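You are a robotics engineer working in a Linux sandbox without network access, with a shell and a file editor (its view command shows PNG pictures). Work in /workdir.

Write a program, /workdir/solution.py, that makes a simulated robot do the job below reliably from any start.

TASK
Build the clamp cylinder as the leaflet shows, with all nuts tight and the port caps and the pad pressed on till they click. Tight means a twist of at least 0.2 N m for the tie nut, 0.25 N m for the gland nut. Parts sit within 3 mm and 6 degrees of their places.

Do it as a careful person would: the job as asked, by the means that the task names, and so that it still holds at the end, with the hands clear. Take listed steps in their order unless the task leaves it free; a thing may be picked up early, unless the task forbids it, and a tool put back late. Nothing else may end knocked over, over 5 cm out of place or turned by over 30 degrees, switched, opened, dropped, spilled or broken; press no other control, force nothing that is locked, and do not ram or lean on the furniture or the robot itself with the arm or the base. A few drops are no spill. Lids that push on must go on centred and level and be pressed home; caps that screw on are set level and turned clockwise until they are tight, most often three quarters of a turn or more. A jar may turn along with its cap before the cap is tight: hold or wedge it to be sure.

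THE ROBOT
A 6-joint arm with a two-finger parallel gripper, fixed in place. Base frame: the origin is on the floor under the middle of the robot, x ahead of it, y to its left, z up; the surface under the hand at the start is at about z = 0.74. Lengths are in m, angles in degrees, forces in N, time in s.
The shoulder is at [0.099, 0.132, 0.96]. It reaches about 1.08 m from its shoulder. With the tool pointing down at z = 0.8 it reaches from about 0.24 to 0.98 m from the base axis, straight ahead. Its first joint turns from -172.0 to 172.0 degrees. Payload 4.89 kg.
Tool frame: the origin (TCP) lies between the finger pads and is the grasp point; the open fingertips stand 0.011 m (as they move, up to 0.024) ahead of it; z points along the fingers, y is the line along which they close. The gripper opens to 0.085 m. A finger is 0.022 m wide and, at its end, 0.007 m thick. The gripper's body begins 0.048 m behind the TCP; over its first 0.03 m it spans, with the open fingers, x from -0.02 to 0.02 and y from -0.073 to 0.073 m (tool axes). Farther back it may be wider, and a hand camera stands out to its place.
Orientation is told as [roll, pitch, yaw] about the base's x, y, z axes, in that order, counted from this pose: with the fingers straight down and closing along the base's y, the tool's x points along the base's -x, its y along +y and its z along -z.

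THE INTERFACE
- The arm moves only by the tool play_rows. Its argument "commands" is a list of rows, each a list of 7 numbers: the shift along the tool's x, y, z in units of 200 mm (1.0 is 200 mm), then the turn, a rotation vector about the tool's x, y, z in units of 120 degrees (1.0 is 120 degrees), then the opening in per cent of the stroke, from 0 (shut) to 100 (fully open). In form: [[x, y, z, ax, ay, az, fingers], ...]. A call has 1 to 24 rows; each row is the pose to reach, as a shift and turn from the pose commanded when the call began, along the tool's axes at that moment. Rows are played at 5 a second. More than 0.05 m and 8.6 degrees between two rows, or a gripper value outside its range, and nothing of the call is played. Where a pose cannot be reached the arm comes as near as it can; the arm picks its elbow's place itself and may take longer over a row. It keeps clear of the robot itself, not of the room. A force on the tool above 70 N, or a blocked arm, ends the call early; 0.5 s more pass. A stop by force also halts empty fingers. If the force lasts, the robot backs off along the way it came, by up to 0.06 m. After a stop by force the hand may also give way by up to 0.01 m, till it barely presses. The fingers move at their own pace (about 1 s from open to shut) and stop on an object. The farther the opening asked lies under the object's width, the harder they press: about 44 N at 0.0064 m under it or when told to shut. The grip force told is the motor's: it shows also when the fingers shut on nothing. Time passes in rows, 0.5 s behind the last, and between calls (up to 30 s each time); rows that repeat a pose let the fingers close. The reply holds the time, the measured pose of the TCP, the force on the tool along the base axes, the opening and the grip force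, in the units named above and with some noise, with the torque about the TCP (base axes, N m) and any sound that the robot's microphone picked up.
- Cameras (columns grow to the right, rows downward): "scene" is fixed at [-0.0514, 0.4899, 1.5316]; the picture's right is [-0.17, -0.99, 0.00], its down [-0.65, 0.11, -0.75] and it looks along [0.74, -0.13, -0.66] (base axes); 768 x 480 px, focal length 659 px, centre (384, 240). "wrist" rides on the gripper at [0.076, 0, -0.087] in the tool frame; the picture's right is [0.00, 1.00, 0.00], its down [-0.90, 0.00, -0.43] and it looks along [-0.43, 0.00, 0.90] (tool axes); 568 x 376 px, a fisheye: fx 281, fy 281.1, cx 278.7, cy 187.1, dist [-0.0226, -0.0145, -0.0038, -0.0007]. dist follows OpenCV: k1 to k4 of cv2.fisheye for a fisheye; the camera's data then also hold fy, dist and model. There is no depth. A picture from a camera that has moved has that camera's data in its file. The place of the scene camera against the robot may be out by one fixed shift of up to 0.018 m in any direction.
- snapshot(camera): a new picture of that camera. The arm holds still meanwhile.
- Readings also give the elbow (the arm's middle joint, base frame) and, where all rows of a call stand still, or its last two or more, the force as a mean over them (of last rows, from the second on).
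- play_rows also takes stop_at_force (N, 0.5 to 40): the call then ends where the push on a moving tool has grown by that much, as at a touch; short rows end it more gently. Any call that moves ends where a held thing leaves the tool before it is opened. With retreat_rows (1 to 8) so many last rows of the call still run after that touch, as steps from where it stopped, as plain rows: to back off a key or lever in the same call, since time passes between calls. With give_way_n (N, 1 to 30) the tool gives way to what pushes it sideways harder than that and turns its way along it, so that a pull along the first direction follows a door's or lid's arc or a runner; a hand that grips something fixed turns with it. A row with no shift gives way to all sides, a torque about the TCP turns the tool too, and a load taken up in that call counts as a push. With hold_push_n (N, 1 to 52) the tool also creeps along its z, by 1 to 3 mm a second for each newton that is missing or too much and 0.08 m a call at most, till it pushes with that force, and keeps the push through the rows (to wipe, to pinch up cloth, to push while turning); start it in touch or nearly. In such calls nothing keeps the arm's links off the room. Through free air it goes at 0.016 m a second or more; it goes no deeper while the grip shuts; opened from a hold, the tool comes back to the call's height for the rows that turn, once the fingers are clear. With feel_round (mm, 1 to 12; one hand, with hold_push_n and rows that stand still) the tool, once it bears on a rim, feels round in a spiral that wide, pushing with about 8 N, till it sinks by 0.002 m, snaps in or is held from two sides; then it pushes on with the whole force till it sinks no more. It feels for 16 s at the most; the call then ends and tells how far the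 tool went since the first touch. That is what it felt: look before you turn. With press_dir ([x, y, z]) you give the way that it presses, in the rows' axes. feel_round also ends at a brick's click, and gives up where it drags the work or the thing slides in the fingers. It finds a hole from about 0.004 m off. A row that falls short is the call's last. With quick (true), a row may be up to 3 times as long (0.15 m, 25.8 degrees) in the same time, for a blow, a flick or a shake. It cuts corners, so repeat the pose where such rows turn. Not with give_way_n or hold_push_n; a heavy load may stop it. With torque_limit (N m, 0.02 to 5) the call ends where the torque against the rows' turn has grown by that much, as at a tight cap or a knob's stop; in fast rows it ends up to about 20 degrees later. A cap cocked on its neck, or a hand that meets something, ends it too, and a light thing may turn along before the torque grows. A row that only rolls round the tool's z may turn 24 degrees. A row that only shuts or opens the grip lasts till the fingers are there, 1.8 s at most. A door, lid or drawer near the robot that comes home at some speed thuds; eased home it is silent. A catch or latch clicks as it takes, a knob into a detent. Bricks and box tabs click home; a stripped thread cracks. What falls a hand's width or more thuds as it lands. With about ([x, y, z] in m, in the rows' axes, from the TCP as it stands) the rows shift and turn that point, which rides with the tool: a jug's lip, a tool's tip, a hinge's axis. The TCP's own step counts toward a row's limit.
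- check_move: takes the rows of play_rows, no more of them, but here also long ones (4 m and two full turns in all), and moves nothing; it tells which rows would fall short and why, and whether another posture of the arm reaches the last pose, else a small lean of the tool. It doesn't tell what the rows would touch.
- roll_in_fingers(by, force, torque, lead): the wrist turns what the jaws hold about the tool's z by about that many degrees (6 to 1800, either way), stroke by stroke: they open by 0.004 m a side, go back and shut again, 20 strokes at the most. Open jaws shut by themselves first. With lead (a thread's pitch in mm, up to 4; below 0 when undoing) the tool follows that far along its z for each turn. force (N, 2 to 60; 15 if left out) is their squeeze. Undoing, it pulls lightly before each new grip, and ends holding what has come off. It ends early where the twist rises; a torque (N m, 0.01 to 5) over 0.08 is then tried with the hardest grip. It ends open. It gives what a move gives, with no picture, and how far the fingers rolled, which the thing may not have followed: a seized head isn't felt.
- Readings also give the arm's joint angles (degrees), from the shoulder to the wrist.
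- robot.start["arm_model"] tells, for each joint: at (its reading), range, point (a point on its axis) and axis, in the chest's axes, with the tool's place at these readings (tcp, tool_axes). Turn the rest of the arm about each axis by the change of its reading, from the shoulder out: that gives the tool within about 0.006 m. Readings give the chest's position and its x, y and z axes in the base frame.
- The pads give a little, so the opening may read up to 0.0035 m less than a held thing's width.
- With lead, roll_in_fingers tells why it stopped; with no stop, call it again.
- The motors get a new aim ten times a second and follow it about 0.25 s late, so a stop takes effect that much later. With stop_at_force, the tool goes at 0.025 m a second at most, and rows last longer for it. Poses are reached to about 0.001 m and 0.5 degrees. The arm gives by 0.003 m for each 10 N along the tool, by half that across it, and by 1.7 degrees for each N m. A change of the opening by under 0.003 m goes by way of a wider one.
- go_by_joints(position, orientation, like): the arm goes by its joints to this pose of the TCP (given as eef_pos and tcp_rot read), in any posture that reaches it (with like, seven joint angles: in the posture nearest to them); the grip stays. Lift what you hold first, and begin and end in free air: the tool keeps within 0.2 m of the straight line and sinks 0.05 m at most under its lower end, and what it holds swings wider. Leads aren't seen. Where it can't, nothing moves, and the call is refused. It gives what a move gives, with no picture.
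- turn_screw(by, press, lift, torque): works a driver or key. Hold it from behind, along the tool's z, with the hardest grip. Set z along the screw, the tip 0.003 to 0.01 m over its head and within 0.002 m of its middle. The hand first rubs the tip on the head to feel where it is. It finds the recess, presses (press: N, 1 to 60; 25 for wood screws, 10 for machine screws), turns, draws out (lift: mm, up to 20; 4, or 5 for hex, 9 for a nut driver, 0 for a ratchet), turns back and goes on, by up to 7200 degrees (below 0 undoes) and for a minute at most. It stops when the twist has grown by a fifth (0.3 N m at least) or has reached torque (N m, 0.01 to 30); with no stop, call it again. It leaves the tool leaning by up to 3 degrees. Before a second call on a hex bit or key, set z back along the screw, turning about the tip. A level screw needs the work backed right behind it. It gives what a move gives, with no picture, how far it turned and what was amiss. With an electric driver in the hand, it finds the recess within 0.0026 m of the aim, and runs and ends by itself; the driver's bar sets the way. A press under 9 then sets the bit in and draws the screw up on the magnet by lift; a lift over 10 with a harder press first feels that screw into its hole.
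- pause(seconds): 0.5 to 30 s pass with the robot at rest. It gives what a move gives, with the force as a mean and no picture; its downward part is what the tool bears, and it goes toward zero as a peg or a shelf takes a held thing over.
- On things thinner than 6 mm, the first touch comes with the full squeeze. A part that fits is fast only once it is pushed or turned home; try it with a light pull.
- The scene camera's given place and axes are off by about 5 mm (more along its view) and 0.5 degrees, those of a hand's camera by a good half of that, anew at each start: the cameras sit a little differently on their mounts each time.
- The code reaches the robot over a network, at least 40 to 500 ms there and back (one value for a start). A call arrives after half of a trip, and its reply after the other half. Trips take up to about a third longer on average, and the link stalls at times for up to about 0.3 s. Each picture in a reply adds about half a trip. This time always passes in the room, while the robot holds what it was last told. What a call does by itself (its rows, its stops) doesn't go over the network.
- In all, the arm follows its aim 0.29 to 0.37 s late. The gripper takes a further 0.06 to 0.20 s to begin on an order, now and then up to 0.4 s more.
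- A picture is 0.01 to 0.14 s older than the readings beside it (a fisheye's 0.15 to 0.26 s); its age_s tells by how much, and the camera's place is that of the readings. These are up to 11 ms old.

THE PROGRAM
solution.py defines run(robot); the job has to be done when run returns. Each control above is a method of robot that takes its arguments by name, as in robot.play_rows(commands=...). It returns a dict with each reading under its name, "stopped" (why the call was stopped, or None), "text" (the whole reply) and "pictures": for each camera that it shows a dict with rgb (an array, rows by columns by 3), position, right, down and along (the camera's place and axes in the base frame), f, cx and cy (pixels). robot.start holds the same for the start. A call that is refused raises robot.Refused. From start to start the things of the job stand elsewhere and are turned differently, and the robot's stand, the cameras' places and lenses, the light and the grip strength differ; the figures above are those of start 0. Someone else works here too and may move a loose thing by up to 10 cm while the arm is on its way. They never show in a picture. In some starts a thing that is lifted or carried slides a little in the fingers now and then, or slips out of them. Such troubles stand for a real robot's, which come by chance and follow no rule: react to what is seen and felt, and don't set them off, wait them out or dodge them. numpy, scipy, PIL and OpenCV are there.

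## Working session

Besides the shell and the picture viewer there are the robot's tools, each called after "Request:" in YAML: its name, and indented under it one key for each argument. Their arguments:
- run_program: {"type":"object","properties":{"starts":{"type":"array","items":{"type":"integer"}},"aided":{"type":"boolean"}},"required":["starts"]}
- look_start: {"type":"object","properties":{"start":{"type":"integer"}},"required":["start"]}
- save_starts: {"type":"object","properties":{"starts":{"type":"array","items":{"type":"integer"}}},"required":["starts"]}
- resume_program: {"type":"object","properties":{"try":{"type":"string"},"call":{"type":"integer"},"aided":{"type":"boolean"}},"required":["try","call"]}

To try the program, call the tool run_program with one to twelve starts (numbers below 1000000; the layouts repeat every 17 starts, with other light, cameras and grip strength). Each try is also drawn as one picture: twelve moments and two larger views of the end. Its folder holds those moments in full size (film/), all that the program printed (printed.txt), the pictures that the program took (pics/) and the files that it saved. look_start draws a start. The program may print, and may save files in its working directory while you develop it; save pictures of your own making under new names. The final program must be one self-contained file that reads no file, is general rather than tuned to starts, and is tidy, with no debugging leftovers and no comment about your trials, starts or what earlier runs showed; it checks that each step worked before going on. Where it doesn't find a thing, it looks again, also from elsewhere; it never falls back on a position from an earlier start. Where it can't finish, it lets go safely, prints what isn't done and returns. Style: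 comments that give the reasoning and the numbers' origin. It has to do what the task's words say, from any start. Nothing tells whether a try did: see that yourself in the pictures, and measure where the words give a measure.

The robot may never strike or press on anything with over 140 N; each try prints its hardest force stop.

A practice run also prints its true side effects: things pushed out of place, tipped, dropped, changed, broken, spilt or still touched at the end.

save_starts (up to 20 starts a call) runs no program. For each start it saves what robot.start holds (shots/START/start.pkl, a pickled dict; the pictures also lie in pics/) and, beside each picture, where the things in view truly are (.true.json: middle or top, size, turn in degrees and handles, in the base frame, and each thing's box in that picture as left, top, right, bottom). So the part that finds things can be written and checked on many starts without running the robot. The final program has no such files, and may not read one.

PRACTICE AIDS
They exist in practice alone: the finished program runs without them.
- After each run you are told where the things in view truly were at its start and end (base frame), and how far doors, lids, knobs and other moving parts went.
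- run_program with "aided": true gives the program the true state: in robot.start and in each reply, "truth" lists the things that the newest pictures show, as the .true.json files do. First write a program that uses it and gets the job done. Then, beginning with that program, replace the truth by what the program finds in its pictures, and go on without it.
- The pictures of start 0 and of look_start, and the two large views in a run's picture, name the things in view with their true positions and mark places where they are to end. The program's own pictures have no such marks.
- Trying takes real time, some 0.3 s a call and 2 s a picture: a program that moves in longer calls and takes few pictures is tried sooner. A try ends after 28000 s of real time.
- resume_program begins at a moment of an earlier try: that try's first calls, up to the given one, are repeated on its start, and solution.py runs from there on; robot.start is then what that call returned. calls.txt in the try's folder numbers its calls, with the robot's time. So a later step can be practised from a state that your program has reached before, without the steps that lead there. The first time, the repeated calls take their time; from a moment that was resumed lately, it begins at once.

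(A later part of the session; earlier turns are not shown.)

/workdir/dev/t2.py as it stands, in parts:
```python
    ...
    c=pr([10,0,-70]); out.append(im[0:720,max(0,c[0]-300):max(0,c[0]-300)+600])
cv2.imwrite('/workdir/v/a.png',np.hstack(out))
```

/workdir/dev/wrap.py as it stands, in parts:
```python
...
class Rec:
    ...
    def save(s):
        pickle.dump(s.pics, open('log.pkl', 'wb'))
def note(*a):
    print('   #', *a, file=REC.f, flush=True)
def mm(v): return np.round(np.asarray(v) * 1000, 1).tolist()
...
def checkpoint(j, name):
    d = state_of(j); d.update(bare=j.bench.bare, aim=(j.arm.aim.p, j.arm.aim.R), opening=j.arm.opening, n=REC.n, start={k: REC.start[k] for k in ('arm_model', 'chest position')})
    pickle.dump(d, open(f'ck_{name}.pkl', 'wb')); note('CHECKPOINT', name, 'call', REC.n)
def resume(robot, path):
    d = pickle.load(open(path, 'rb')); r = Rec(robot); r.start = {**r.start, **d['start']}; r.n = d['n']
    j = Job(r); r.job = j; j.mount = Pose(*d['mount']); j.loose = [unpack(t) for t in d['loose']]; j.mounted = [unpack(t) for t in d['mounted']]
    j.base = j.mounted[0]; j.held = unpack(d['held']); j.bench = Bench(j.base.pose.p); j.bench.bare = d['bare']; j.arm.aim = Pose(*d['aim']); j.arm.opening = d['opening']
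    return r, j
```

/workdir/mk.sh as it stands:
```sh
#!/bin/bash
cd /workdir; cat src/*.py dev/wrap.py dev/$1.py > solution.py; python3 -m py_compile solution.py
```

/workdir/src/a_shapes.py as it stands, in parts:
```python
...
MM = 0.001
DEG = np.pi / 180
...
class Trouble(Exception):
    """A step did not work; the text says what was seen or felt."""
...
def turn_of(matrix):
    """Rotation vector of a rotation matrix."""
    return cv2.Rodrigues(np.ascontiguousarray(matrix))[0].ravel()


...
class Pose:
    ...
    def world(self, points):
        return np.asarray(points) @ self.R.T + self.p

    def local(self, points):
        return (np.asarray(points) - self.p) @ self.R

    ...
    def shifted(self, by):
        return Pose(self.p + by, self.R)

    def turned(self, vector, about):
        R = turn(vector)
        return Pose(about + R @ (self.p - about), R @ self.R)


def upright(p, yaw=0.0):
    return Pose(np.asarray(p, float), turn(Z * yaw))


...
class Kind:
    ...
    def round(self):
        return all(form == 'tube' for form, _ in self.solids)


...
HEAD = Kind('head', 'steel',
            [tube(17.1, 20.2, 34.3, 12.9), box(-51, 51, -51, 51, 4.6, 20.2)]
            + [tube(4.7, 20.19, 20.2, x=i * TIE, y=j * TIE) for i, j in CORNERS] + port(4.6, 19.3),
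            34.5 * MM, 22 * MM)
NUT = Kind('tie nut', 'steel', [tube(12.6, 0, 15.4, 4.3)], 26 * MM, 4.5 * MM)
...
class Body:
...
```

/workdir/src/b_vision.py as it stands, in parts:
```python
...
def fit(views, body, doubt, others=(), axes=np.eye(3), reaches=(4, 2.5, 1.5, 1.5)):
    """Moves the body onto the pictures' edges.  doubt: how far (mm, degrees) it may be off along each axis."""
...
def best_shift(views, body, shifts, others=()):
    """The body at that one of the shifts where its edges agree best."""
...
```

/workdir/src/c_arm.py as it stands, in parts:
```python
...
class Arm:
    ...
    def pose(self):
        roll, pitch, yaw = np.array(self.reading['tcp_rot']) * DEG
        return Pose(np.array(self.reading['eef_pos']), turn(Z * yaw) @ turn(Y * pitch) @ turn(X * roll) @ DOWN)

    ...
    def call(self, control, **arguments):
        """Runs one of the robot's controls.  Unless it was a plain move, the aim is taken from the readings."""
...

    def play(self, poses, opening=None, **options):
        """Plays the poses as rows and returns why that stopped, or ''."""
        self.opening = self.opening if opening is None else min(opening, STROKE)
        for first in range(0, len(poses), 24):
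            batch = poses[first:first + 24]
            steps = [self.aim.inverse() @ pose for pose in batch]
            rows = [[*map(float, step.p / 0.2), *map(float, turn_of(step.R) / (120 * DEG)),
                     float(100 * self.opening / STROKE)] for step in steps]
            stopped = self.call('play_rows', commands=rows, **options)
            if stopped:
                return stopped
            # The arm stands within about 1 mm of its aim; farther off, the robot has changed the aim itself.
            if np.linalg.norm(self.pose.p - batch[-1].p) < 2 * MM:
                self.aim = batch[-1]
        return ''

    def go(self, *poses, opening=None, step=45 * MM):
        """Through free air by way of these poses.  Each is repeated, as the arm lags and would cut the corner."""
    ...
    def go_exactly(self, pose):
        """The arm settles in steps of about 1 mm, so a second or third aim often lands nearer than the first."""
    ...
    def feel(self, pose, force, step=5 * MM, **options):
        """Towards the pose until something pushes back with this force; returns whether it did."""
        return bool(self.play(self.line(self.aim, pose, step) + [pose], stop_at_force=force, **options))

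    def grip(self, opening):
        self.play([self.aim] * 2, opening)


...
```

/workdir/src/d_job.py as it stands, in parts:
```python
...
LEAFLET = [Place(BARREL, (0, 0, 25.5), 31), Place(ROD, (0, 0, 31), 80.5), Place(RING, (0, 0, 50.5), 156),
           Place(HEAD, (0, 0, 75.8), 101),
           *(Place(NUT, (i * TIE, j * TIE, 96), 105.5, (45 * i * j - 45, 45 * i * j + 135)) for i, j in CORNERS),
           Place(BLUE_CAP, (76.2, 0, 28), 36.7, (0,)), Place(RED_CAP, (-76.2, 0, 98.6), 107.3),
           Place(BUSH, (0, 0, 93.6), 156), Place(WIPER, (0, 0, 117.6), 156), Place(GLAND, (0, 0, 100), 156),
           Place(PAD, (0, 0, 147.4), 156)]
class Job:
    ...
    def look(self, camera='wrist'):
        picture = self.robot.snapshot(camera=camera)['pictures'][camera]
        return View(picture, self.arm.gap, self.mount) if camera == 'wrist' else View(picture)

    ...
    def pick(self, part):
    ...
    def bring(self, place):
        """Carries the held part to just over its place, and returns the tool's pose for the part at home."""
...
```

Request:
resume_program:
  try: "007_start0"
  call: 77

```text
start 0: the program ran to its end; ended at 259 s after 19 calls; force stops 0; side effects: none; picture: runs/008_start0/film.png
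truly, at the start (base frame, m): cylinder barrel middle [0.538, 0.715, 0.767], turned -56.0 degrees; piston rod middle [0.618, 0.312, 0.802], turned 96.0 degrees; stop ring middle [0.48, 0.367, 0.748], turned 134.0 degrees; cylinder head middle [0.678, 0.541, 0.757], turned -50.0 degrees; gland bush middle [0.758, 0.02, 0.752], turned -40.0 degrees; wiper middle [0.699, 0.222, 0.745], turned 161.0 degrees; tie nut middle [0.526, 0.487, 0.748], turned -128.0 degrees; tie nut middle [0.63, 0.458, 0.748], turned -46.0 degrees; tie nut middle [0.945, 0.074, 0.748], turned 120.0 degrees; tie nut middle [0.52, 0.408, 0.748], turned 148.0 degrees; port cap middle [0.479, 0.537, 0.747], turned 31.0 degrees; port cap middle [0.814, 0.447, 0.747], turned 78.0 degrees; gland nut middle [0.945, -0.022, 0.756], turned 70.0 degrees; clamp pad middle [0.887, 0.365, 0.748], turned -18.0 degrees
truly, at the end (base frame, m): cylinder barrel middle [0.742, 0.347, 0.793], turned -132.0 degrees; piston rod middle [0.743, 0.347, 0.835], turned 126.0 degrees; cylinder head middle [0.753, 0.335, 0.834], turned -45.0 degrees; gland bush middle [0.758, 0.02, 0.752], turned -40.0 degrees; wiper middle [0.699, 0.222, 0.745], turned 161.0 degrees; tie nut middle [0.526, 0.487, 0.748], turned -128.0 degrees; tie nut middle [0.63, 0.458, 0.748], turned -46.0 degrees; tie nut middle [0.945, 0.074, 0.748], turned 120.0 degrees; tie nut middle [0.687, 0.347, 0.848], turned 112.0 degrees; port cap middle [0.479, 0.537, 0.747], turned 31.0 degrees; port cap middle [0.814, 0.447, 0.747], turned 78.0 degrees; gland nut middle [0.945, -0.022, 0.756], turned 70.0 degrees; scrap tray middle [0.905, 0.226, 0.754], turned -45.0 degrees; leaflet middle [0.908, 0.554, 0.873], turned -45.0 degrees
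```

```bash
cd /workdir; cat runs/008_start0/trace.txt | cut -c1-620; cat > dev/sheet.py <<'E'
import sys,pickle,cv2,numpy as np
L=pickle.load(open(f'/workdir/runs/{sys.argv[1]}/log.pkl','rb'))
idx=[int(a) for a in sys.argv[2].split(',')]
x0,y0,x1,y1,s=[float(a) for a in sys.argv[3].split(',')] if len(sys.argv)>3 else (0,0,568,376,1)
ims=[]
for i in idx:
    im=cv2.resize(np.asarray(L[i]['pic']['rgb'])[int(y0):int(y1),int(x0):int(x1),::-1],None,fx=s,fy=s,interpolation=cv2.INTER_CUBIC).copy()
    cv2.putText(im,str(i),(4,16),0,0.5,(0,255,255),1); ims.append(im)
n=max(1,min(len(ims),1300//ims[0].shape[1]))
while len(ims)%n: ims.append(ims[0]*0)
cv2.imwrite('/workdir/v/a.png',np.vstack([np.hstack(ims[i:i+n]) for i in range(0,len(ims),n)]))
E
python3 dev/sheet.py 008_start0 1,2,3,4,5,6 180,120,380,320,2.1
```

```text
78 t153/4 play 11  tcp [200.1, 115.3, 110.0] [-0.1, 0.2, 30.1] F [0.1, -0.3, 0.0] T [0.0, -0.03, -0.01] g 41.9 0 
79 t154/5 play 2  tcp [200.7, 113.5, 88.4] [0.0, -0.3, 30.2] F [-0.0, 0.7, 0.7] T [0.03, -0.01, 0.0] g 41.9 0 
80 snap 0
   # pick tie nut [520.7, 408.2, 740.1] moved [-0.2, -0.3, 0.0] 0.59 210 0 42.0
81 t156/8 play 2  tcp [200.8, 113.7, 48.6] [0.0, -0.3, 30.2] F [-1.0, 0.1, -0.6] T [-0.01, -0.04, -0.02] g 41.9 0 
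82 t158/10 play 5 stop_at_f=5 tcp [200.2, 114.1, 29.6] [0.0, -0.3, 30.2] F [0.2, -0.1, -0.5] T [0.02, 0.01, -0.03] g 41.9 0 
83 t159/13 play 2  tcp [200.2, 114.0, 29.6] [0.0, -0.3, 30.2] F [0.1, -0.2, 0.2] T [-0.01, 0.02, 0.02] g 24.1 44 
   # gap 0.0241 held [0.5, 0.0, 29.6]
84 snap 1
   # in hand [0.6, -0.3, 29.6] [0. 0. 0.] 0.61
   # in hand [1.7, -0.3, 28.2] [ 0.01  0.62 -0.  ] 0.64
85 t163/25 play 15  foot [38.4, 39.3, 120.4] [0.1, -0.4, -45.2] F [0.5, 0.9, 0.4] T [-0.01, 0.01, 0.01] g 24.1 44 
86 snap 2
   # in hand [1.6, 0.4, 29.6] [0. 0. 0.] 0.51
   # in hand [1.5, 0.4, 29.6] [ 0.01 -0.19  0.  ] 0.52
   #   target base [0.5, -0.1, 0.0] 0.51
   #   target barrel [1.3, 0.1, 25.5] 0.25
   #   target piston rod [0.0, 0.0, 31.0] 0.0
   #   target stop ring [0.0, 0.0, 50.5] 0.0
   #   target head [0.9, 0.8, 76.8] 0.57
87 t166/31 play 7  foot [38.9, 39.3, 110.8] [0.0, -0.3, -0.3] F [-0.6, -0.3, -0.1] T [-0.03, -0.0, 0.01] g 24.1 43 
88 t168/36 play 17 stop_at_f=5 foot [39.4, 39.5, 104.5] [0.0, -0.2, -0.4] F [0.4, -0.1, -0.3] T [-0.01, -0.01, 0.04] g 24.1 44 stopped in row 8: FORCE
89 t169/39 paus 0 seconds=0.5 foot [39.4, 39.5, 104.5] [0.0, -0.3, -0.4] F [0.2, 0.2, 0.3] T [0.01, -0.02, 0.02] g 24.1 44 
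   # CHECKPOINT nut call 89
90 snap 3
91 t177/53 roll 0 by=90 lead=1.25 torque=0.35 foot [38.8, 39.3, 104.1] [0.6, -0.1, -90.2] F [0.2, 0.0, -0.1] T [-0.02, -0.04, -0.01] g 36.0 0 fingers rolled: 90.0 | strokes: 2
92 snap 4
93 t206/93 roll 0 by=270 lead=1.25 torque=0.35 foot [40.1, 40.0, 104.0] [-0.1, -0.4, -0.1] F [-0.1, -0.2, 0.0] T [-0.01, -0.01, -0.01] g 36.0 0 fingers rolled: 270.0 | strokes: 3
94 snap 5
95 t259/147 roll 0 by=720 lead=1.25 torque=0.35 foot [40.2, 40.2, 102.4] [-0.4, -1.4, -0.1] F [0.0, -0.1, 0.2] T [0.01, 0.02, 0.0] g 37.4 0 fingers rolled: 720.0 | strokes: 6
96 snap 6
```

View /workdir/v/a.png

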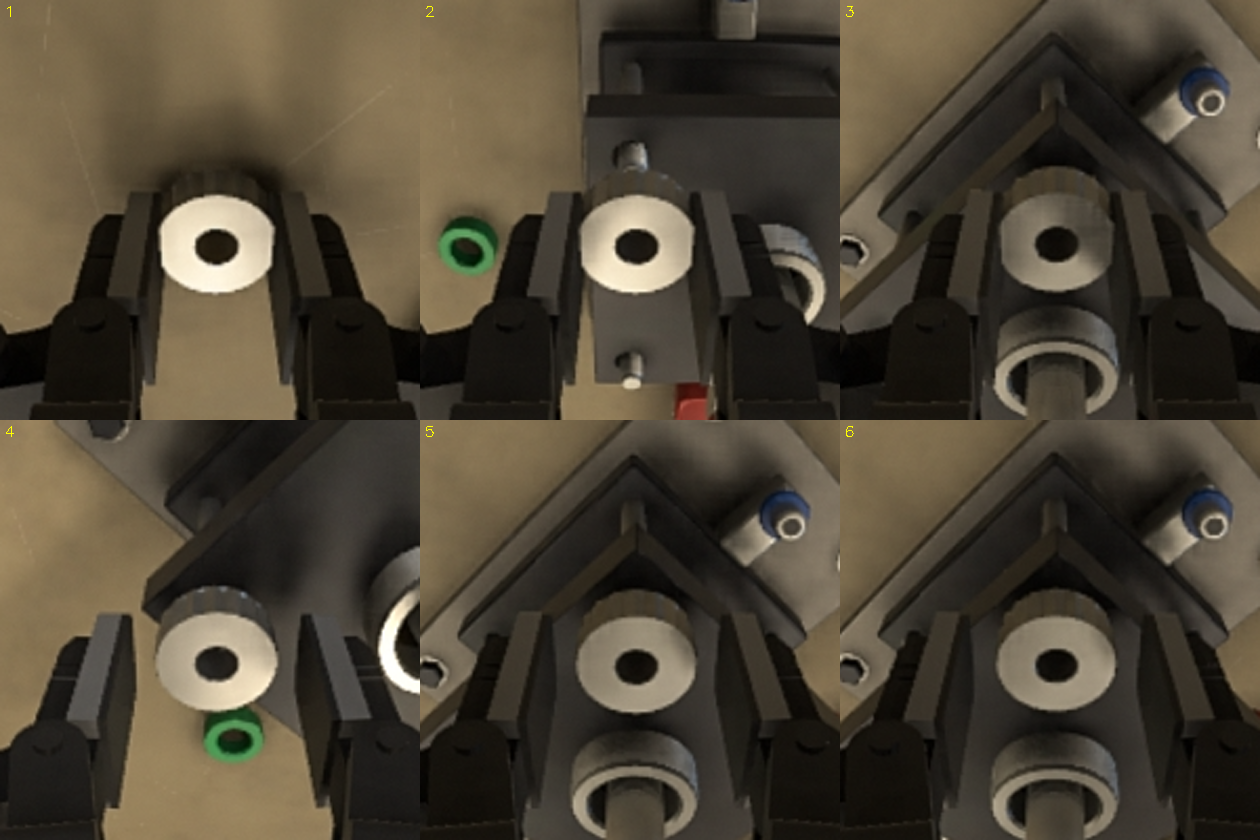

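```bash
cd /workdir; tail -n 22 runs/008_start0/calls.txt | cut -c1-120; cat > dev/x3.py <<'E'
def run(robot):
    r,j=resume(robot,'/workdir/runs/008_start0/ck_nut.pkl')
    try:
        r.n=95; j.arm.aim=j.arm.pose; j.arm.opening=0.037
        held=j.held
        def measure():
            v=j.look()
            b=Body(NUT,j.arm.pose@held.pose); loc=j.base.pose.local(b.pose.p)
            b=Body(NUT,j.base.pose@upright([0.0391,0.0391,loc[2]]))
            b=best_shift([v],b,np.arange(-5,5,0.3)[:,None]*MM*Z); b=fit([v],b,(.3,.3,3,0,0,0)); note('nut',mm(j.base.pose.local(b.pose.p)),round(b.score,2))
        measure()
        for k in range(3):
            j.arm.call('roll_in_fingers',by=720,lead=1.25,torque=0.35)
            print(j.arm.reading['text'][-400:], {k:v for k,v in j.arm.reading.items() if k not in ('text','pictures')})
            measure()
            if j.arm.reading.get('fingers rolled',720)<700: break
        j.arm.grip(0)
        j.arm.play([j.arm.aim.turned(-Z*a*DEG,j.arm.aim.p) for a in range(1,21)],torque_limit=0.4)
        j.arm.call('pause',seconds=0.5)
        j.arm.grip(0.036)
        measure()
    finally: r.save()
E
./mk.sh x3
```

```text
75 148.7 s play_rows
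76 148.8 s snapshot
77 150.0 s pause
78 153.4 s play_rows
79 154.5 s play_rows
80 154.6 s snapshot
81 155.9 s play_rows
82 157.6 s play_rows
83 159.3 s play_rows
84 159.4 s snapshot
85 163.3 s play_rows
86 163.4 s snapshot
87 165.8 s play_rows
88 168.0 s play_rows
89 169.1 s pause
90 169.2 s snapshot
91 177.1 s roll_in_fingers
92 177.2 s snapshot
93 205.7 s roll_in_fingers
94 205.7 s snapshot
95 259.3 s roll_in_fingers
96 259.4 s snapshot
```

Request:
resume_program:
  try: "008_start0"
  call: 95

```text
start 0: the program ran to its end; ended at 411 s after 12 calls; force stops 0; side effects: none; picture: runs/009_start0/film.png
truly, at the start (base frame, m): cylinder barrel middle [0.538, 0.715, 0.767], turned -56.0 degrees; piston rod middle [0.618, 0.312, 0.802], turned 96.0 degrees; stop ring middle [0.48, 0.367, 0.748], turned 134.0 degrees; cylinder head middle [0.678, 0.541, 0.757], turned -50.0 degrees; gland bush middle [0.758, 0.02, 0.752], turned -40.0 degrees; wiper middle [0.699, 0.222, 0.745], turned 161.0 degrees; tie nut middle [0.526, 0.487, 0.748], turned -128.0 degrees; tie nut middle [0.63, 0.458, 0.748], turned -46.0 degrees; tie nut middle [0.945, 0.074, 0.748], turned 120.0 degrees; tie nut middle [0.52, 0.408, 0.748], turned 148.0 degrees; port cap middle [0.479, 0.537, 0.747], turned 31.0 degrees; port cap middle [0.814, 0.447, 0.747], turned 78.0 degrees; gland nut middle [0.945, -0.022, 0.756], turned 70.0 degrees; clamp pad middle [0.887, 0.365, 0.748], turned -18.0 degrees
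truly, at the end (base frame, m): cylinder barrel middle [0.743, 0.347, 0.793], turned -132.0 degrees; piston rod middle [0.743, 0.347, 0.835], turned 126.0 degrees; cylinder head middle [0.753, 0.335, 0.837], turned -45.0 degrees; gland bush middle [0.758, 0.02, 0.752], turned -40.0 degrees; wiper middle [0.699, 0.222, 0.745], turned 161.0 degrees; tie nut middle [0.526, 0.487, 0.748], turned -128.0 degrees; tie nut middle [0.63, 0.458, 0.748], turned -46.0 degrees; tie nut middle [0.945, 0.074, 0.748], turned 120.0 degrees; tie nut middle [0.687, 0.347, 0.843], turned 45.0 degrees; port cap middle [0.479, 0.537, 0.747], turned 31.0 degrees; port cap middle [0.814, 0.447, 0.747], turned 78.0 degrees; gland nut middle [0.945, -0.022, 0.756], turned 70.0 degrees; scrap tray middle [0.905, 0.226, 0.754], turned -45.0 degrees; leaflet middle [0.908, 0.554, 0.873], turned -45.0 degrees
18.2]
elbow: [0.3005, 0.0864, 1.2985]
chest position: [0.0001, 0.0, 0.96]
chest axes: [[1.0, 0.0, 0.0], [0.0, 1.0, 0.0], [0.0, 0.0, 1.0]]
fingers rolled: 720.0
strokes: 6 {'stopped': None, 't': 312.6, 'eef_pos': [0.6864, 0.347, 0.8708], 'tcp_rot': [-0.6, -1.8, 0.4], 'force': [-0.2, -0.8, -0.6], 'mean force': [0.04, 0.29, -0.17], 'ft_torque': [0.0, 0.01, -0.03], 'finger_gap': 0.0374, 'gripper_force': 0.1, 'joint angles': [18.6, 36.9, 0.0, 82.1, 120.6, 91.1, 18.2], 'elbow': [0.3005, 0.0864, 1.2985], 'chest position': [0.0001, 0.0, 0.96], 'chest axes': [[1.0, 0.0, 0.0], [0.0, 1.0, 0.0], [0.0, 0.0, 1.0]], 'fingers rolled': 720.0, 'strokes': 6}
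 [0.2, -0.2, 0.0]
mean force: [0.19, 0.08, 0.15]
ft_torque: [-0.03, -0.02, 0.04]
finger_gap: 0.0369
gripper_force: 0.1
joint angles: [18.8, 37.3, 0.0, 81.8, 120.3, 91.7, 3.4]
elbow: [0.3041, 0.0864, 1.2988]
chest position: [0.0001, 0.0, 0.96]
chest axes: [[1.0, 0.0, 0.0], [0.0, 1.0, 0.0], [0.0, 0.0, 1.0]]
fingers rolled: 705.0
strokes: 8
stopped: the twist at the wrist rose to the torque asked for {'stopped': 'the twist at the wrist rose to the torque asked for', 't': 386.9, 'eef_pos': [0.6866, 0.3472, 0.8681], 'tcp_rot': [-1.6, -1.3, 15.3], 'force': [0.2, -0.2, 0.0], 'mean force': [0.19, 0.08, 0.15], 'ft_torque': [-0.03, -0.02, 0.04], 'finger_gap': 0.0369, 'gripper_force': 0.1, 'joint angles': [18.8, 37.3, 0.0, 81.8, 120.3, 91.7, 3.4], 'elbow': [0.3041, 0.0864, 1.2988], 'chest position': [0.0001, 0.0, 0.96], 'chest axes': [[1.0, 0.0, 0.0], [0.0, 1.0, 0.0], [0.0, 0.0, 1.0]], 'fingers rolled': 705.0, 'strokes': 8}
 [-0.9, 0.5, -0.5]
mean force: [-0.12, -0.22, -0.24]
ft_torque: [0.01, 0.02, 0.0]
finger_gap: 0.0379
gripper_force: 0.1
joint angles: [18.6, 37.2, 0.0, 81.9, 120.3, 91.3, 13.3]
elbow: [0.3005, 0.0883, 1.3005]
chest position: [0.0001, 0.0, 0.96]
chest axes: [[1.0, 0.0, 0.0], [0.0, 1.0, 0.0], [0.0, 0.0, 1.0]]
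fingers rolled: 6.0
strokes: 2
stopped: the twist at the wrist rose to the torque asked for {'stopped': 'the twist at the wrist rose to the torque asked for', 't': 400.4, 'eef_pos': [0.6863, 0.347, 0.8681], 'tcp_rot': [-1.0, -1.5, 5.4], 'force': [-0.9, 0.5, -0.5], 'mean force': [-0.12, -0.22, -0.24], 'ft_torque': [0.01, 0.02, 0.0], 'finger_gap': 0.0379, 'gripper_force': 0.1, 'joint angles': [18.6, 37.2, 0.0, 81.9, 120.3, 91.3, 13.3], 'elbow': [0.3005, 0.0883, 1.3005], 'chest position': [0.0001, 0.0, 0.96], 'chest axes': [[1.0, 0.0, 0.0], [0.0, 1.0, 0.0], [0.0, 0.0, 1.0]], 'fingers rolled': 6.0, 'strokes': 2}
```

```bash
cd /workdir; cat runs/009_start0/trace.txt | cut -c1-420; python3 dev/sheet.py 009_start0 0,1,2,3,4 160,100,400,340,1.8
```

```text
96 snap 0
   # nut [39.1, 39.1, 101.0] 0.57
97 t313/72 roll 0 by=720 lead=1.25 torque=0.35 foot [40.5, 40.3, 101.1] [-0.6, -1.8, 0.4] F [0.2, -0.2, -0.2] T [0.01, -0.01, -0.03] g 37.4 0 fingers rolled: 720.0 | strokes: 6
98 snap 1
   # nut [39.1, 39.1, 99.2] 0.65
99 t387/180 roll 0 by=720 lead=1.25 torque=0.35 foot [40.1, 40.7, 98.4] [-1.6, -1.3, 15.3] F [-0.1, -0.2, 0.2] T [0.01, 0.04, 0.04] g 36.9 0 fingers rolled: 705.0 | strokes: 8 | stopped: the twist at the wrist rose to the torque asked for
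100 snap 2
   # nut [39.2, 39.1, 96.0] 0.63
101 t400/205 roll 0 by=720 lead=1.25 torque=0.35 foot [40.5, 40.7, 98.4] [-1.0, -1.5, 5.4] F [-0.1, 0.2, -0.2] T [0.01, -0.02, 0.0] g 37.9 0 fingers rolled: 6.0 | strokes: 2 | stopped: the twist at the wrist rose to the torque asked for
102 snap 3
   # nut [39.2, 39.1, 96.3] 0.64
103 t402/211 play 2  foot [40.5, 40.7, 98.5] [-1.0, -1.5, 5.4] F [0.1, 0.0, 0.1] T [-0.01, 0.04, -0.03] g 25.9 44 
104 t408/222 play 20 torque_li=0.4 foot [41.0, 40.5, 98.3] [-0.9, -1.4, -14.5] F [0.4, 1.1, 0.1] T [-0.01, -0.01, 0.03] g 25.3 43 
105 t409/226 paus 0 seconds=0.5 foot [41.0, 40.5, 98.3] [-0.9, -1.4, -14.6] F [0.7, 0.3, 0.2] T [0.01, -0.03, -0.02] g 25.3 44 
106 t411/229 play 2  foot [40.7, 40.8, 98.4] [-1.3, -1.4, -14.6] F [0.1, -0.1, 0.0] T [-0.01, -0.0, 0.01] g 35.9 0 
107 snap 4
   # nut [39.1, 39.1, 96.3] 0.65
```

View /workdir/v/a.png

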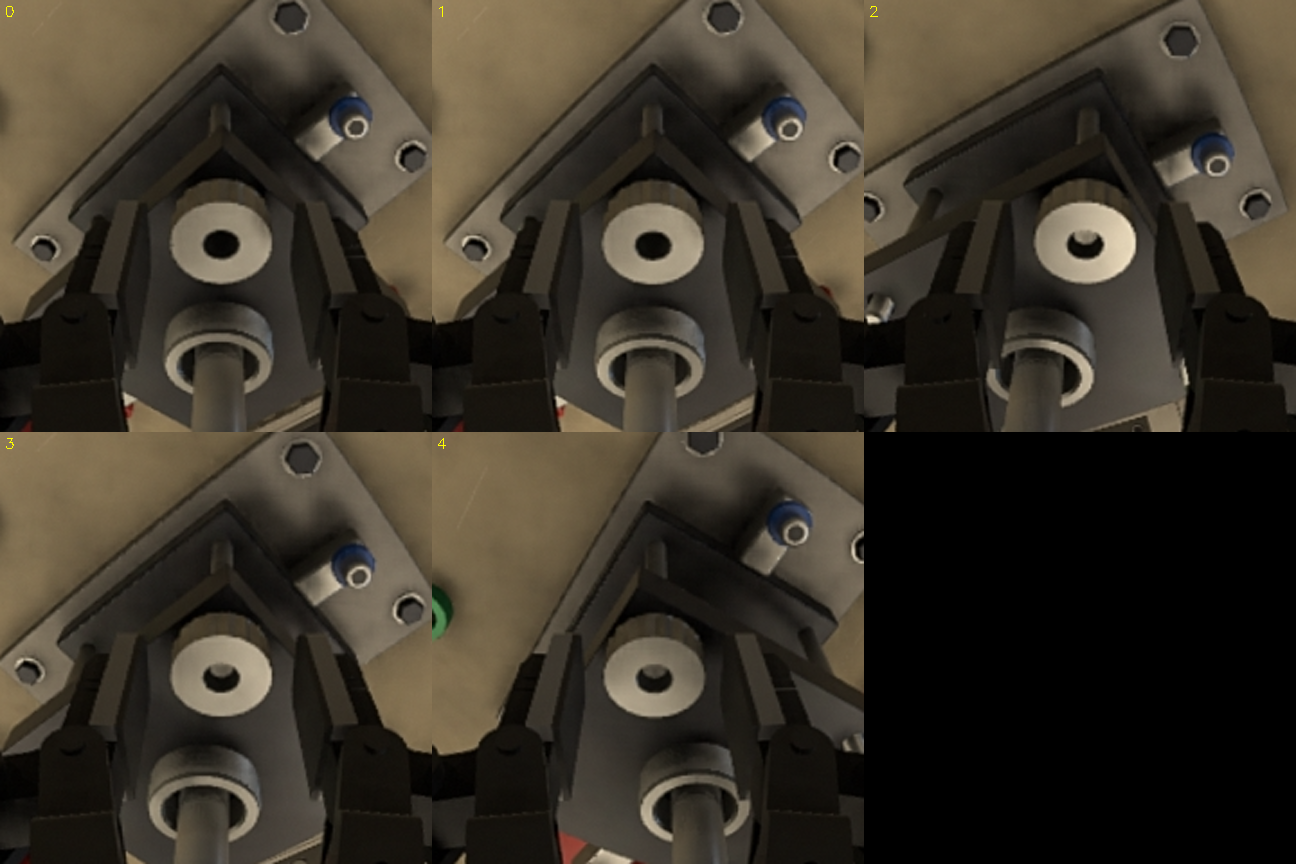

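```bash
cd /workdir; sed -i 's/(45 \* i \* j - 45, 45 \* i \* j + 135)/(45 * i * j, 45 * i * j + 180)/' src/d_job.py
cat > dev/x3.py <<'E'
def rolls(j,centre,a,b,dz=0,step=24,**o):
    n=max(1,int(np.ceil(abs(b-a)/step)))
    return [centre.turned(-Z*(a+(b-a)*k/n)*DEG,centre.p).shifted(Z*dz*k/n) for k in range(1,n+1)]
def stroke(j,centre,now,by,width,lead,limit,step=23.5):
    arm=j.arm
    if arm.opening>0 or now>-59:
        arm.grip(width+6*MM)
        arm.play(rolls(j,centre,now,-60,step=23.5)); arm.grip(0)
    s=arm.play(rolls(j,centre,-60,-60+by,0,step),torque_limit=limit)
    return s
def height(j,place):
    v=j.look()
    b=Body(place.kind,j.base.pose@upright(np.r_[place.home[:2],100]*MM))
    b=best_shift([v],b,np.arange(-6,6,0.3)[:,None]*MM*Z); b=fit([v],b,(.3,.3,3,0,0,0)); z=j.base.pose.local(b.pose.p)[2]
    h=fit([v],j.mounted[4],(1,1,2,2,2,1),j.mounted+[b],j.base.pose.R)
    note('nut',mm(z),round(b.score,2),'head',mm(j.base.pose.local(h.pose.p)),np.round(turn_of(j.mounted[4].pose.R.T@h.pose.R)/DEG,2))
    return z
def run(robot):
    r,j=resume(robot,'/workdir/runs/007_start0/ck_head.pkl')
    try:
        j.mounted[-1]=Body(HEAD,j.mounted[-1].pose.shifted(Z*MM))
        centres=[]
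        for n,place in enumerate(LEAFLET[4:8]):
            part = min((b for b in j.loose if b.kind is NUT), key=lambda b: np.linalg.norm(b.pose.p-j.arm.shoulder))
            j.pick(part)
            goal=j.bring(place)
            first=goal.turned(Z*60*DEG,(goal@j.held.pose).p)
            j.arm.go_exactly(first.shifted(Z * (place.entry - place.home[2] + 3) * MM))
            j.arm.feel(first,5,1*MM)
            j.arm.feel(j.arm.aim.shifted(-Z*1*MM),10,1*MM)
            centre=Pose(np.r_[j.base.pose.world(np.array(place.home)*MM)[:2],j.arm.aim.p[2]],goal.R)
            j.arm.aim=j.arm.pose
            j.arm.play([j.arm.aim.turned(-Z*a*DEG,j.arm.aim.p) for a in range(8,121,8)],torque_limit=0.15)
            j.arm.feel(j.arm.aim.shifted(Z*2*MM),3,0.5*MM)
            j.arm.grip(32*MM); j.held=None
            j.arm.go(centre.turned(-Z*60*DEG,centre.p))
            z=height(j,place); dz=centre.p[2]-z
            while z>98.3*MM:
                for k in range(3 if z>99.5*MM else 1):
                    stroke(j,centre,60,120,26*MM,1.25,0.15)
                j.arm.grip(32*MM)
                z2=height(j,place)
                if z2>z+0.5*MM: raise Trouble('no progress')
                z=z2; centre=Pose(np.r_[centre.p[:2],z+dz],centre.R); j.arm.go(centre.turned(-Z*60*DEG,centre.p))
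            j.arm.go(centre); centres.append(centre)
            j.mounted.append(Body(NUT,j.base.pose@upright(np.array(place.home)*MM+Z*2*MM)))
            j.arm.go(centre.shifted(Z*0.02))
        j.arm.call('pause',seconds=0.5); checkpoint(j,'nuts'); pickle.dump([(c.p,c.R) for c in centres],open('centres.pkl','wb'))
    finally: r.save()
E
python3 - <<'E'
s=open('/workdir/src/c_arm.py').read()
print(s[s.index("    def play"):s.index("    def go(")][:200])
E
./mk.sh x3
```

```text
    def play(self, poses, opening=None, **options):
        """Plays the poses as rows and returns why that stopped, or ''."""
        self.opening = self.opening if opening is None else min(opening, 
```

Request:
resume_program:
  try: "007_start0"
  call: 77

```text
start 0: the program crashed; ended at 347 s after 124 calls; force stops 0; side effects: cy nut0 is still touched; picture: runs/010_start0/film.png
truly, at the start (base frame, m): cylinder barrel middle [0.538, 0.715, 0.767], turned -56.0 degrees; piston rod middle [0.618, 0.312, 0.802], turned 96.0 degrees; stop ring middle [0.48, 0.367, 0.748], turned 134.0 degrees; cylinder head middle [0.678, 0.541, 0.757], turned -50.0 degrees; gland bush middle [0.758, 0.02, 0.752], turned -40.0 degrees; wiper middle [0.699, 0.222, 0.745], turned 161.0 degrees; tie nut middle [0.526, 0.487, 0.748], turned -128.0 degrees; tie nut middle [0.63, 0.458, 0.748], turned -46.0 degrees; tie nut middle [0.945, 0.074, 0.748], turned 120.0 degrees; tie nut middle [0.52, 0.408, 0.748], turned 148.0 degrees; port cap middle [0.479, 0.537, 0.747], turned 31.0 degrees; port cap middle [0.814, 0.447, 0.747], turned 78.0 degrees; gland nut middle [0.945, -0.022, 0.756], turned 70.0 degrees; clamp pad middle [0.887, 0.365, 0.748], turned -18.0 degrees
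truly, at the end (base frame, m): cylinder barrel middle [0.742, 0.347, 0.793], turned -132.0 degrees; piston rod middle [0.743, 0.347, 0.835], turned 126.0 degrees; cylinder head middle [0.753, 0.335, 0.834], turned -45.0 degrees; wiper middle [0.699, 0.222, 0.745], turned 161.0 degrees; tie nut middle [0.798, 0.347, 0.852], turned 142.0 degrees; tie nut middle [0.63, 0.458, 0.748], turned -46.0 degrees; tie nut middle [0.945, 0.074, 0.748], turned 120.0 degrees; tie nut middle [0.687, 0.347, 0.845], turned -68.0 degrees; port cap middle [0.479, 0.537, 0.747], turned 31.0 degrees; port cap middle [0.814, 0.447, 0.747], turned 78.0 degrees; clamp pad middle [0.887, 0.365, 0.748], turned -18.0 degrees; scrap tray middle [0.905, 0.226, 0.754], turned -45.0 degrees; leaflet middle [0.908, 0.554, 0.873], turned -45.0 degrees
Traceback (most recent call last):
  File "solution.py", line 1064, in run
    stroke(j,centre,60,120,26*MM,1.25,0.15)
    ~~~~~~^^^^^^^^^^^^^^^^^^^^^^^^^^^^^^^^^
  File "solution.py", line 1033, in stroke
    s=arm.play(rolls(j,centre,-60,-60+by,0,step),torque_limit=limit)
  File "solution.py", line 665, in play
    stopped = self.call('play_rows', commands=rows, **options)
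  File "solution.py", line 648, in call
    self.reading = getattr(self.robot, control)(**arguments)
                   ~~~~~~~~~~~~~~~~~~~~~~~~~~~~^^^^^^^^^^^^^
  File "solution.py", line 988, in f
    r = getattr(s.r, name)(**kw); s.n += 1
Refused: row 1 steps farther than a row can; nothing moved
```

```bash
cd /workdir; cat runs/010_start0/trace.txt | cut -c1-260 | awk 'NR>8 && (NR<45 || /#|stopped/)' | head -70; echo; tail -n 16 runs/010_start0/trace.txt | cut -c1-260
```

```text
84 snap 1
   # in hand [-0.0, -0.2, 28.9] [0. 0. 0.] 0.61
   # in hand [1.1, -0.2, 27.4] [0.01 0.34 0.  ] 0.63
85 t162/18 play 9  foot [37.9, 40.2, 118.6] [0.2, 0.3, -0.5] F [0.5, 0.9, 0.4] T [-0.01, 0.01, 0.01] g 24.1 44 
86 snap 2
   # in hand [0.5, 0.3, 28.9] [0. 0. 0.] 0.44
   # in hand [0.9, 0.4, 28.3] [ 0.02 -0.01  0.  ] 0.44
   #   target base [0.3, -0.0, 0.0] 0.51
   #   target barrel [0.0, 0.0, 25.5] 0.0
   #   target piston rod [-0.1, -0.5, 31.0] 0.42
   #   target stop ring [0.0, 0.0, 50.5] 0.0
   #   target head [0.7, 0.6, 76.8] 0.57
87 t165/27 play 9  foot [39.0, 40.2, 108.6] [0.3, 0.3, 59.6] F [-0.6, -0.3, -0.1] T [-0.03, -0.0, 0.01] g 24.1 43 
88 t166/29 play 2  foot [38.5, 38.7, 108.6] [0.3, 0.3, 59.6] F [0.4, -0.1, 0.1] T [0.0, -0.01, -0.01] g 24.1 44 
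89 t168/32 play 2  foot [39.3, 39.3, 108.6] [0.3, 0.3, 59.6] F [0.2, -0.5, -0.3] T [0.01, 0.03, 0.04] g 24.1 44 
90 t170/36 play 14 stop_at_f=5 foot [39.6, 39.4, 104.5] [0.4, 0.4, 59.5] F [-0.3, 0.7, 0.9] T [0.05, -0.05, -0.04] g 24.1 44 stopped in row 9: FORCE
91 t171/38 play 2 stop_at_f=10 foot [39.6, 39.4, 104.5] [0.5, 0.4, 59.5] F [2.3, 2.9, 2.8] T [0.04, -0.07, 0.01] g 24.1 44 
92 t175/45 play 15 torque_li=0.15 foot [38.9, 39.4, 104.0] [0.5, 0.0, -60.3] F [-2.1, 1.4, -0.3] T [0.24, -0.06, 0.0] g 24.1 44 
93 t176/47 play 5 stop_at_f=3 foot [38.9, 39.4, 104.0] [0.5, 0.0, -60.4] F [-1.0, 0.3, 0.8] T [0.02, -0.01, -0.01] g 24.1 44 stopped in row 3: FORCE
94 t178/49 play 2  foot [39.3, 38.6, 104.0] [0.5, 0.0, -60.4] F [-0.0, 0.0, -0.0] T [0.04, -0.01, 0.01] g 32.1 0 
95 t179/50 play 2  tcp [38.7, 37.7, 131.9] [0.4, 0.7, -60.4] F [0.1, 0.5, -0.1] T [-0.01, -0.03, 0.02] g 32.1 0 
96 snap 3
   # nut 104.5 0.59 head [0.2, 0.6, 77.1] [ 0.23 -0.22 -0.16]
97 t180/53 play 2  tcp [38.8, 37.7, 132.1] [0.4, 0.7, -60.4] F [-0.1, 0.1, 0.0] T [0.03, 0.0, 0.0] g 32.1 0 
98 t182/55 play 6  tcp [39.4, 37.9, 132.0] [0.4, 0.3, 59.9] F [0.1, -1.1, -0.2] T [-0.01, 0.01, 0.01] g 32.1 0 
99 t184/58 play 2  tcp [39.3, 37.9, 132.1] [0.4, 0.3, 59.9] F [-0.2, 0.0, 0.2] T [0.02, -0.01, -0.02] g 25.8 44 
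100 t186/61 play 6 torque_li=0.15 tcp [37.8, 40.1, 131.5] [0.2, 0.3, -60.4] F [-2.9, 6.3, 0.7] T [0.16, 0.11, 0.02] g 25.8 44 
101 t187/64 play 2  tcp [37.8, 40.1, 131.5] [0.2, 0.3, -60.7] F [-0.1, 0.2, -0.1] T [0.0, -0.01, 0.0] g 32.5 0 
102 t189/66 play 6  tcp [39.4, 38.1, 132.1] [0.3, 0.3, 59.9] F [0.3, 0.7, 0.1] T [0.04, 0.02, 0.02] g 32.5 0 
103 t191/68 play 2  tcp [39.6, 38.1, 132.2] [0.3, 0.3, 59.9] F [0.4, -0.1, 0.1] T [0.01, -0.01, 0.0] g 25.4 44 
104 t193/72 play 6 torque_li=0.15 tcp [37.6, 40.1, 131.7] [0.2, 0.2, -60.5] F [-2.5, 6.7, -0.6] T [0.01, -0.02, 0.03] g 25.4 44 
105 t195/74 play 2  tcp [37.6, 40.1, 131.7] [0.3, 0.2, -60.7] F [0.0, 0.1, 0.0] T [-0.01, -0.0, -0.01] g 31.7 0 
106 t197/76 play 6  tcp [39.4, 37.7, 132.6] [0.4, 0.2, 59.9] F [-0.8, 0.8, 0.3] T [0.01, 0.01, -0.01] g 31.7 0 
107 t198/79 play 2  tcp [39.4, 37.7, 132.7] [0.4, 0.2, 59.9] F [0.2, 0.0, 0.1] T [0.01, -0.03, 0.03] g 24.0 44 
108 t200/84 play 6 torque_li=0.15 tcp [37.4, 40.1, 131.8] [0.2, 0.2, -60.3] F [-5.0, 5.0, -0.8] T [-0.04, -0.01, 0.04] g 24.0 44 
109 t202/87 play 2  tcp [37.3, 40.2, 131.8] [0.2, 0.3, -60.5] F [-0.2, 0.4, 0.1] T [0.02, -0.02, 0.02] g 32.0 0 
   # nut 103.1 0.57 head [0.3, 0.5, 76.9] [-0.03 -0.12 -0.3 ]
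   # nut 102.1 0.57 head [0.1, 0.5, 77.0] [ 0.18 -0.17 -0.2 ]
   # nut 100.7 0.58 head [0.3, 0.9, 76.9] [ 0.06 -0.12 -0.26]
   # nut 99.5 0.56 head [0.1, 0.6, 76.9] [ 0.26 -0.25 -0.19]
   # nut 98.6 0.57 head [0.0, 0.5, 77.2] [ 0.17 -0.26 -0.18]
   # nut 97.8 0.56 head [0.2, 0.5, 77.1] [ 0.19 -0.2  -0.19]
   # pick tie nut [527.0, 487.5, 740.1] moved [-0.1, -0.7, 0.0] 0.57 210 0 42.0
   # gap 0.0238 held [-0.7, 0.0, 28.7]
   # in hand [-0.8, -0.2, 28.7] [0. 0. 0.] 0.63
   # in hand [0.2, -0.3, 27.4] [-0.02  0.5  -0.  ] 0.63
   # in hand [-0.5, 0.1, 28.7] [0. 0. 0.] 0.42
   # in hand [-0.0, 0.1, 28.1] [-0.   0.3 -0. ] 0.42
   #   target base [0.5, -0.1, 0.0] 0.44
   #   target barrel [0.0, 0.0, 25.5] 0.0
   #   target piston rod [0.5, -0.1, 31.0] 0.56
   #   target stop ring [0.0, 0.0, 50.5] 0.0
   #   target head [1.0, 0.5, 76.8] 0.55
   #   target tie nut [39.7, 39.3, 98.0] 0.58
191 t332/294 play 14 stop_at_f=5 foot [-38.3, -39.1, 104.7] [0.3, 0.2, 59.7] F [0.4, 0.2, 0.9] T [-0.01, 0.01, -0.01] g 23.8 43 stopped in row 8: FORCE
   # nut 103.8 0.59 head [1.0, 1.1, 75.5] [-1.08 -0.49  0.05]

   #   target piston rod [0.5, -0.1, 31.0] 0.56
   #   target stop ring [0.0, 0.0, 50.5] 0.0
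   #   target head [1.0, 0.5, 76.8] 0.55
   #   target tie nut [39.7, 39.3, 98.0] 0.58
190 t330/291 play 9  foot [-39.3, -38.6, 108.1] [0.2, 0.2, 59.7] F [-0.6, -0.4, -0.7] T [0.01, 0.02, 0.02] g 23.8 44 
191 t332/294 play 14 stop_at_f=5 foot [-38.3, -39.1, 104.7] [0.3, 0.2, 59.7] F [0.4, 0.2, 0.9] T [-0.01, 0.01, -0.01] g 23.8 43 stopped in row 8: FORCE
192 t334/296 play 2 stop_at_f=10 foot [-38.4, -39.1, 104.7] [0.2, 0.2, 59.7] F [-0.5, -0.1, 2.9] T [0.0, -0.03, 0.03] g 23.8 44 
193 t337/303 play 15 torque_li=0.15 foot [-39.1, -38.8, 104.3] [0.2, 0.3, -60.1] F [3.7, -0.1, 3.9] T [0.08, 0.01, 0.01] g 23.8 44 
194 t339/306 play 5 stop_at_f=3 foot [-39.1, -38.8, 104.3] [0.2, 0.3, -60.2] F [3.1, -0.1, -0.2] T [-0.05, 0.05, 0.01] g 23.8 44 
195 t341/309 play 2  foot [-39.6, -38.0, 105.4] [0.2, 0.3, -60.2] F [0.7, -0.3, -0.3] T [0.01, 0.05, 0.02] g 31.9 0 
196 t342/310 play 2  tcp [-40.0, -38.4, 134.0] [0.2, 0.3, -60.2] F [0.7, -0.8, 0.0] T [-0.01, -0.01, -0.05] g 31.9 0 
197 snap 13
   # nut 103.8 0.59 head [1.0, 1.1, 75.5] [-1.08 -0.49  0.05]
198 t343/313 play 2  tcp [-40.0, -38.4, 134.0] [0.2, 0.3, -60.2] F [-0.1, -0.2, -0.1] T [0.01, 0.02, -0.01] g 31.9 0 
199 t345/314 play 6  tcp [-39.8, -38.5, 134.2] [-0.1, 0.5, 59.8] F [-0.6, -0.6, -0.4] T [0.01, -0.04, -0.01] g 31.9 0 
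200 t347/316 play 2  tcp [-38.5, -39.0, 134.0] [0.0, 0.5, 59.9] F [1.8, 1.3, 0.6] T [0.01, -0.06, 0.01] g 25.4 44 
```

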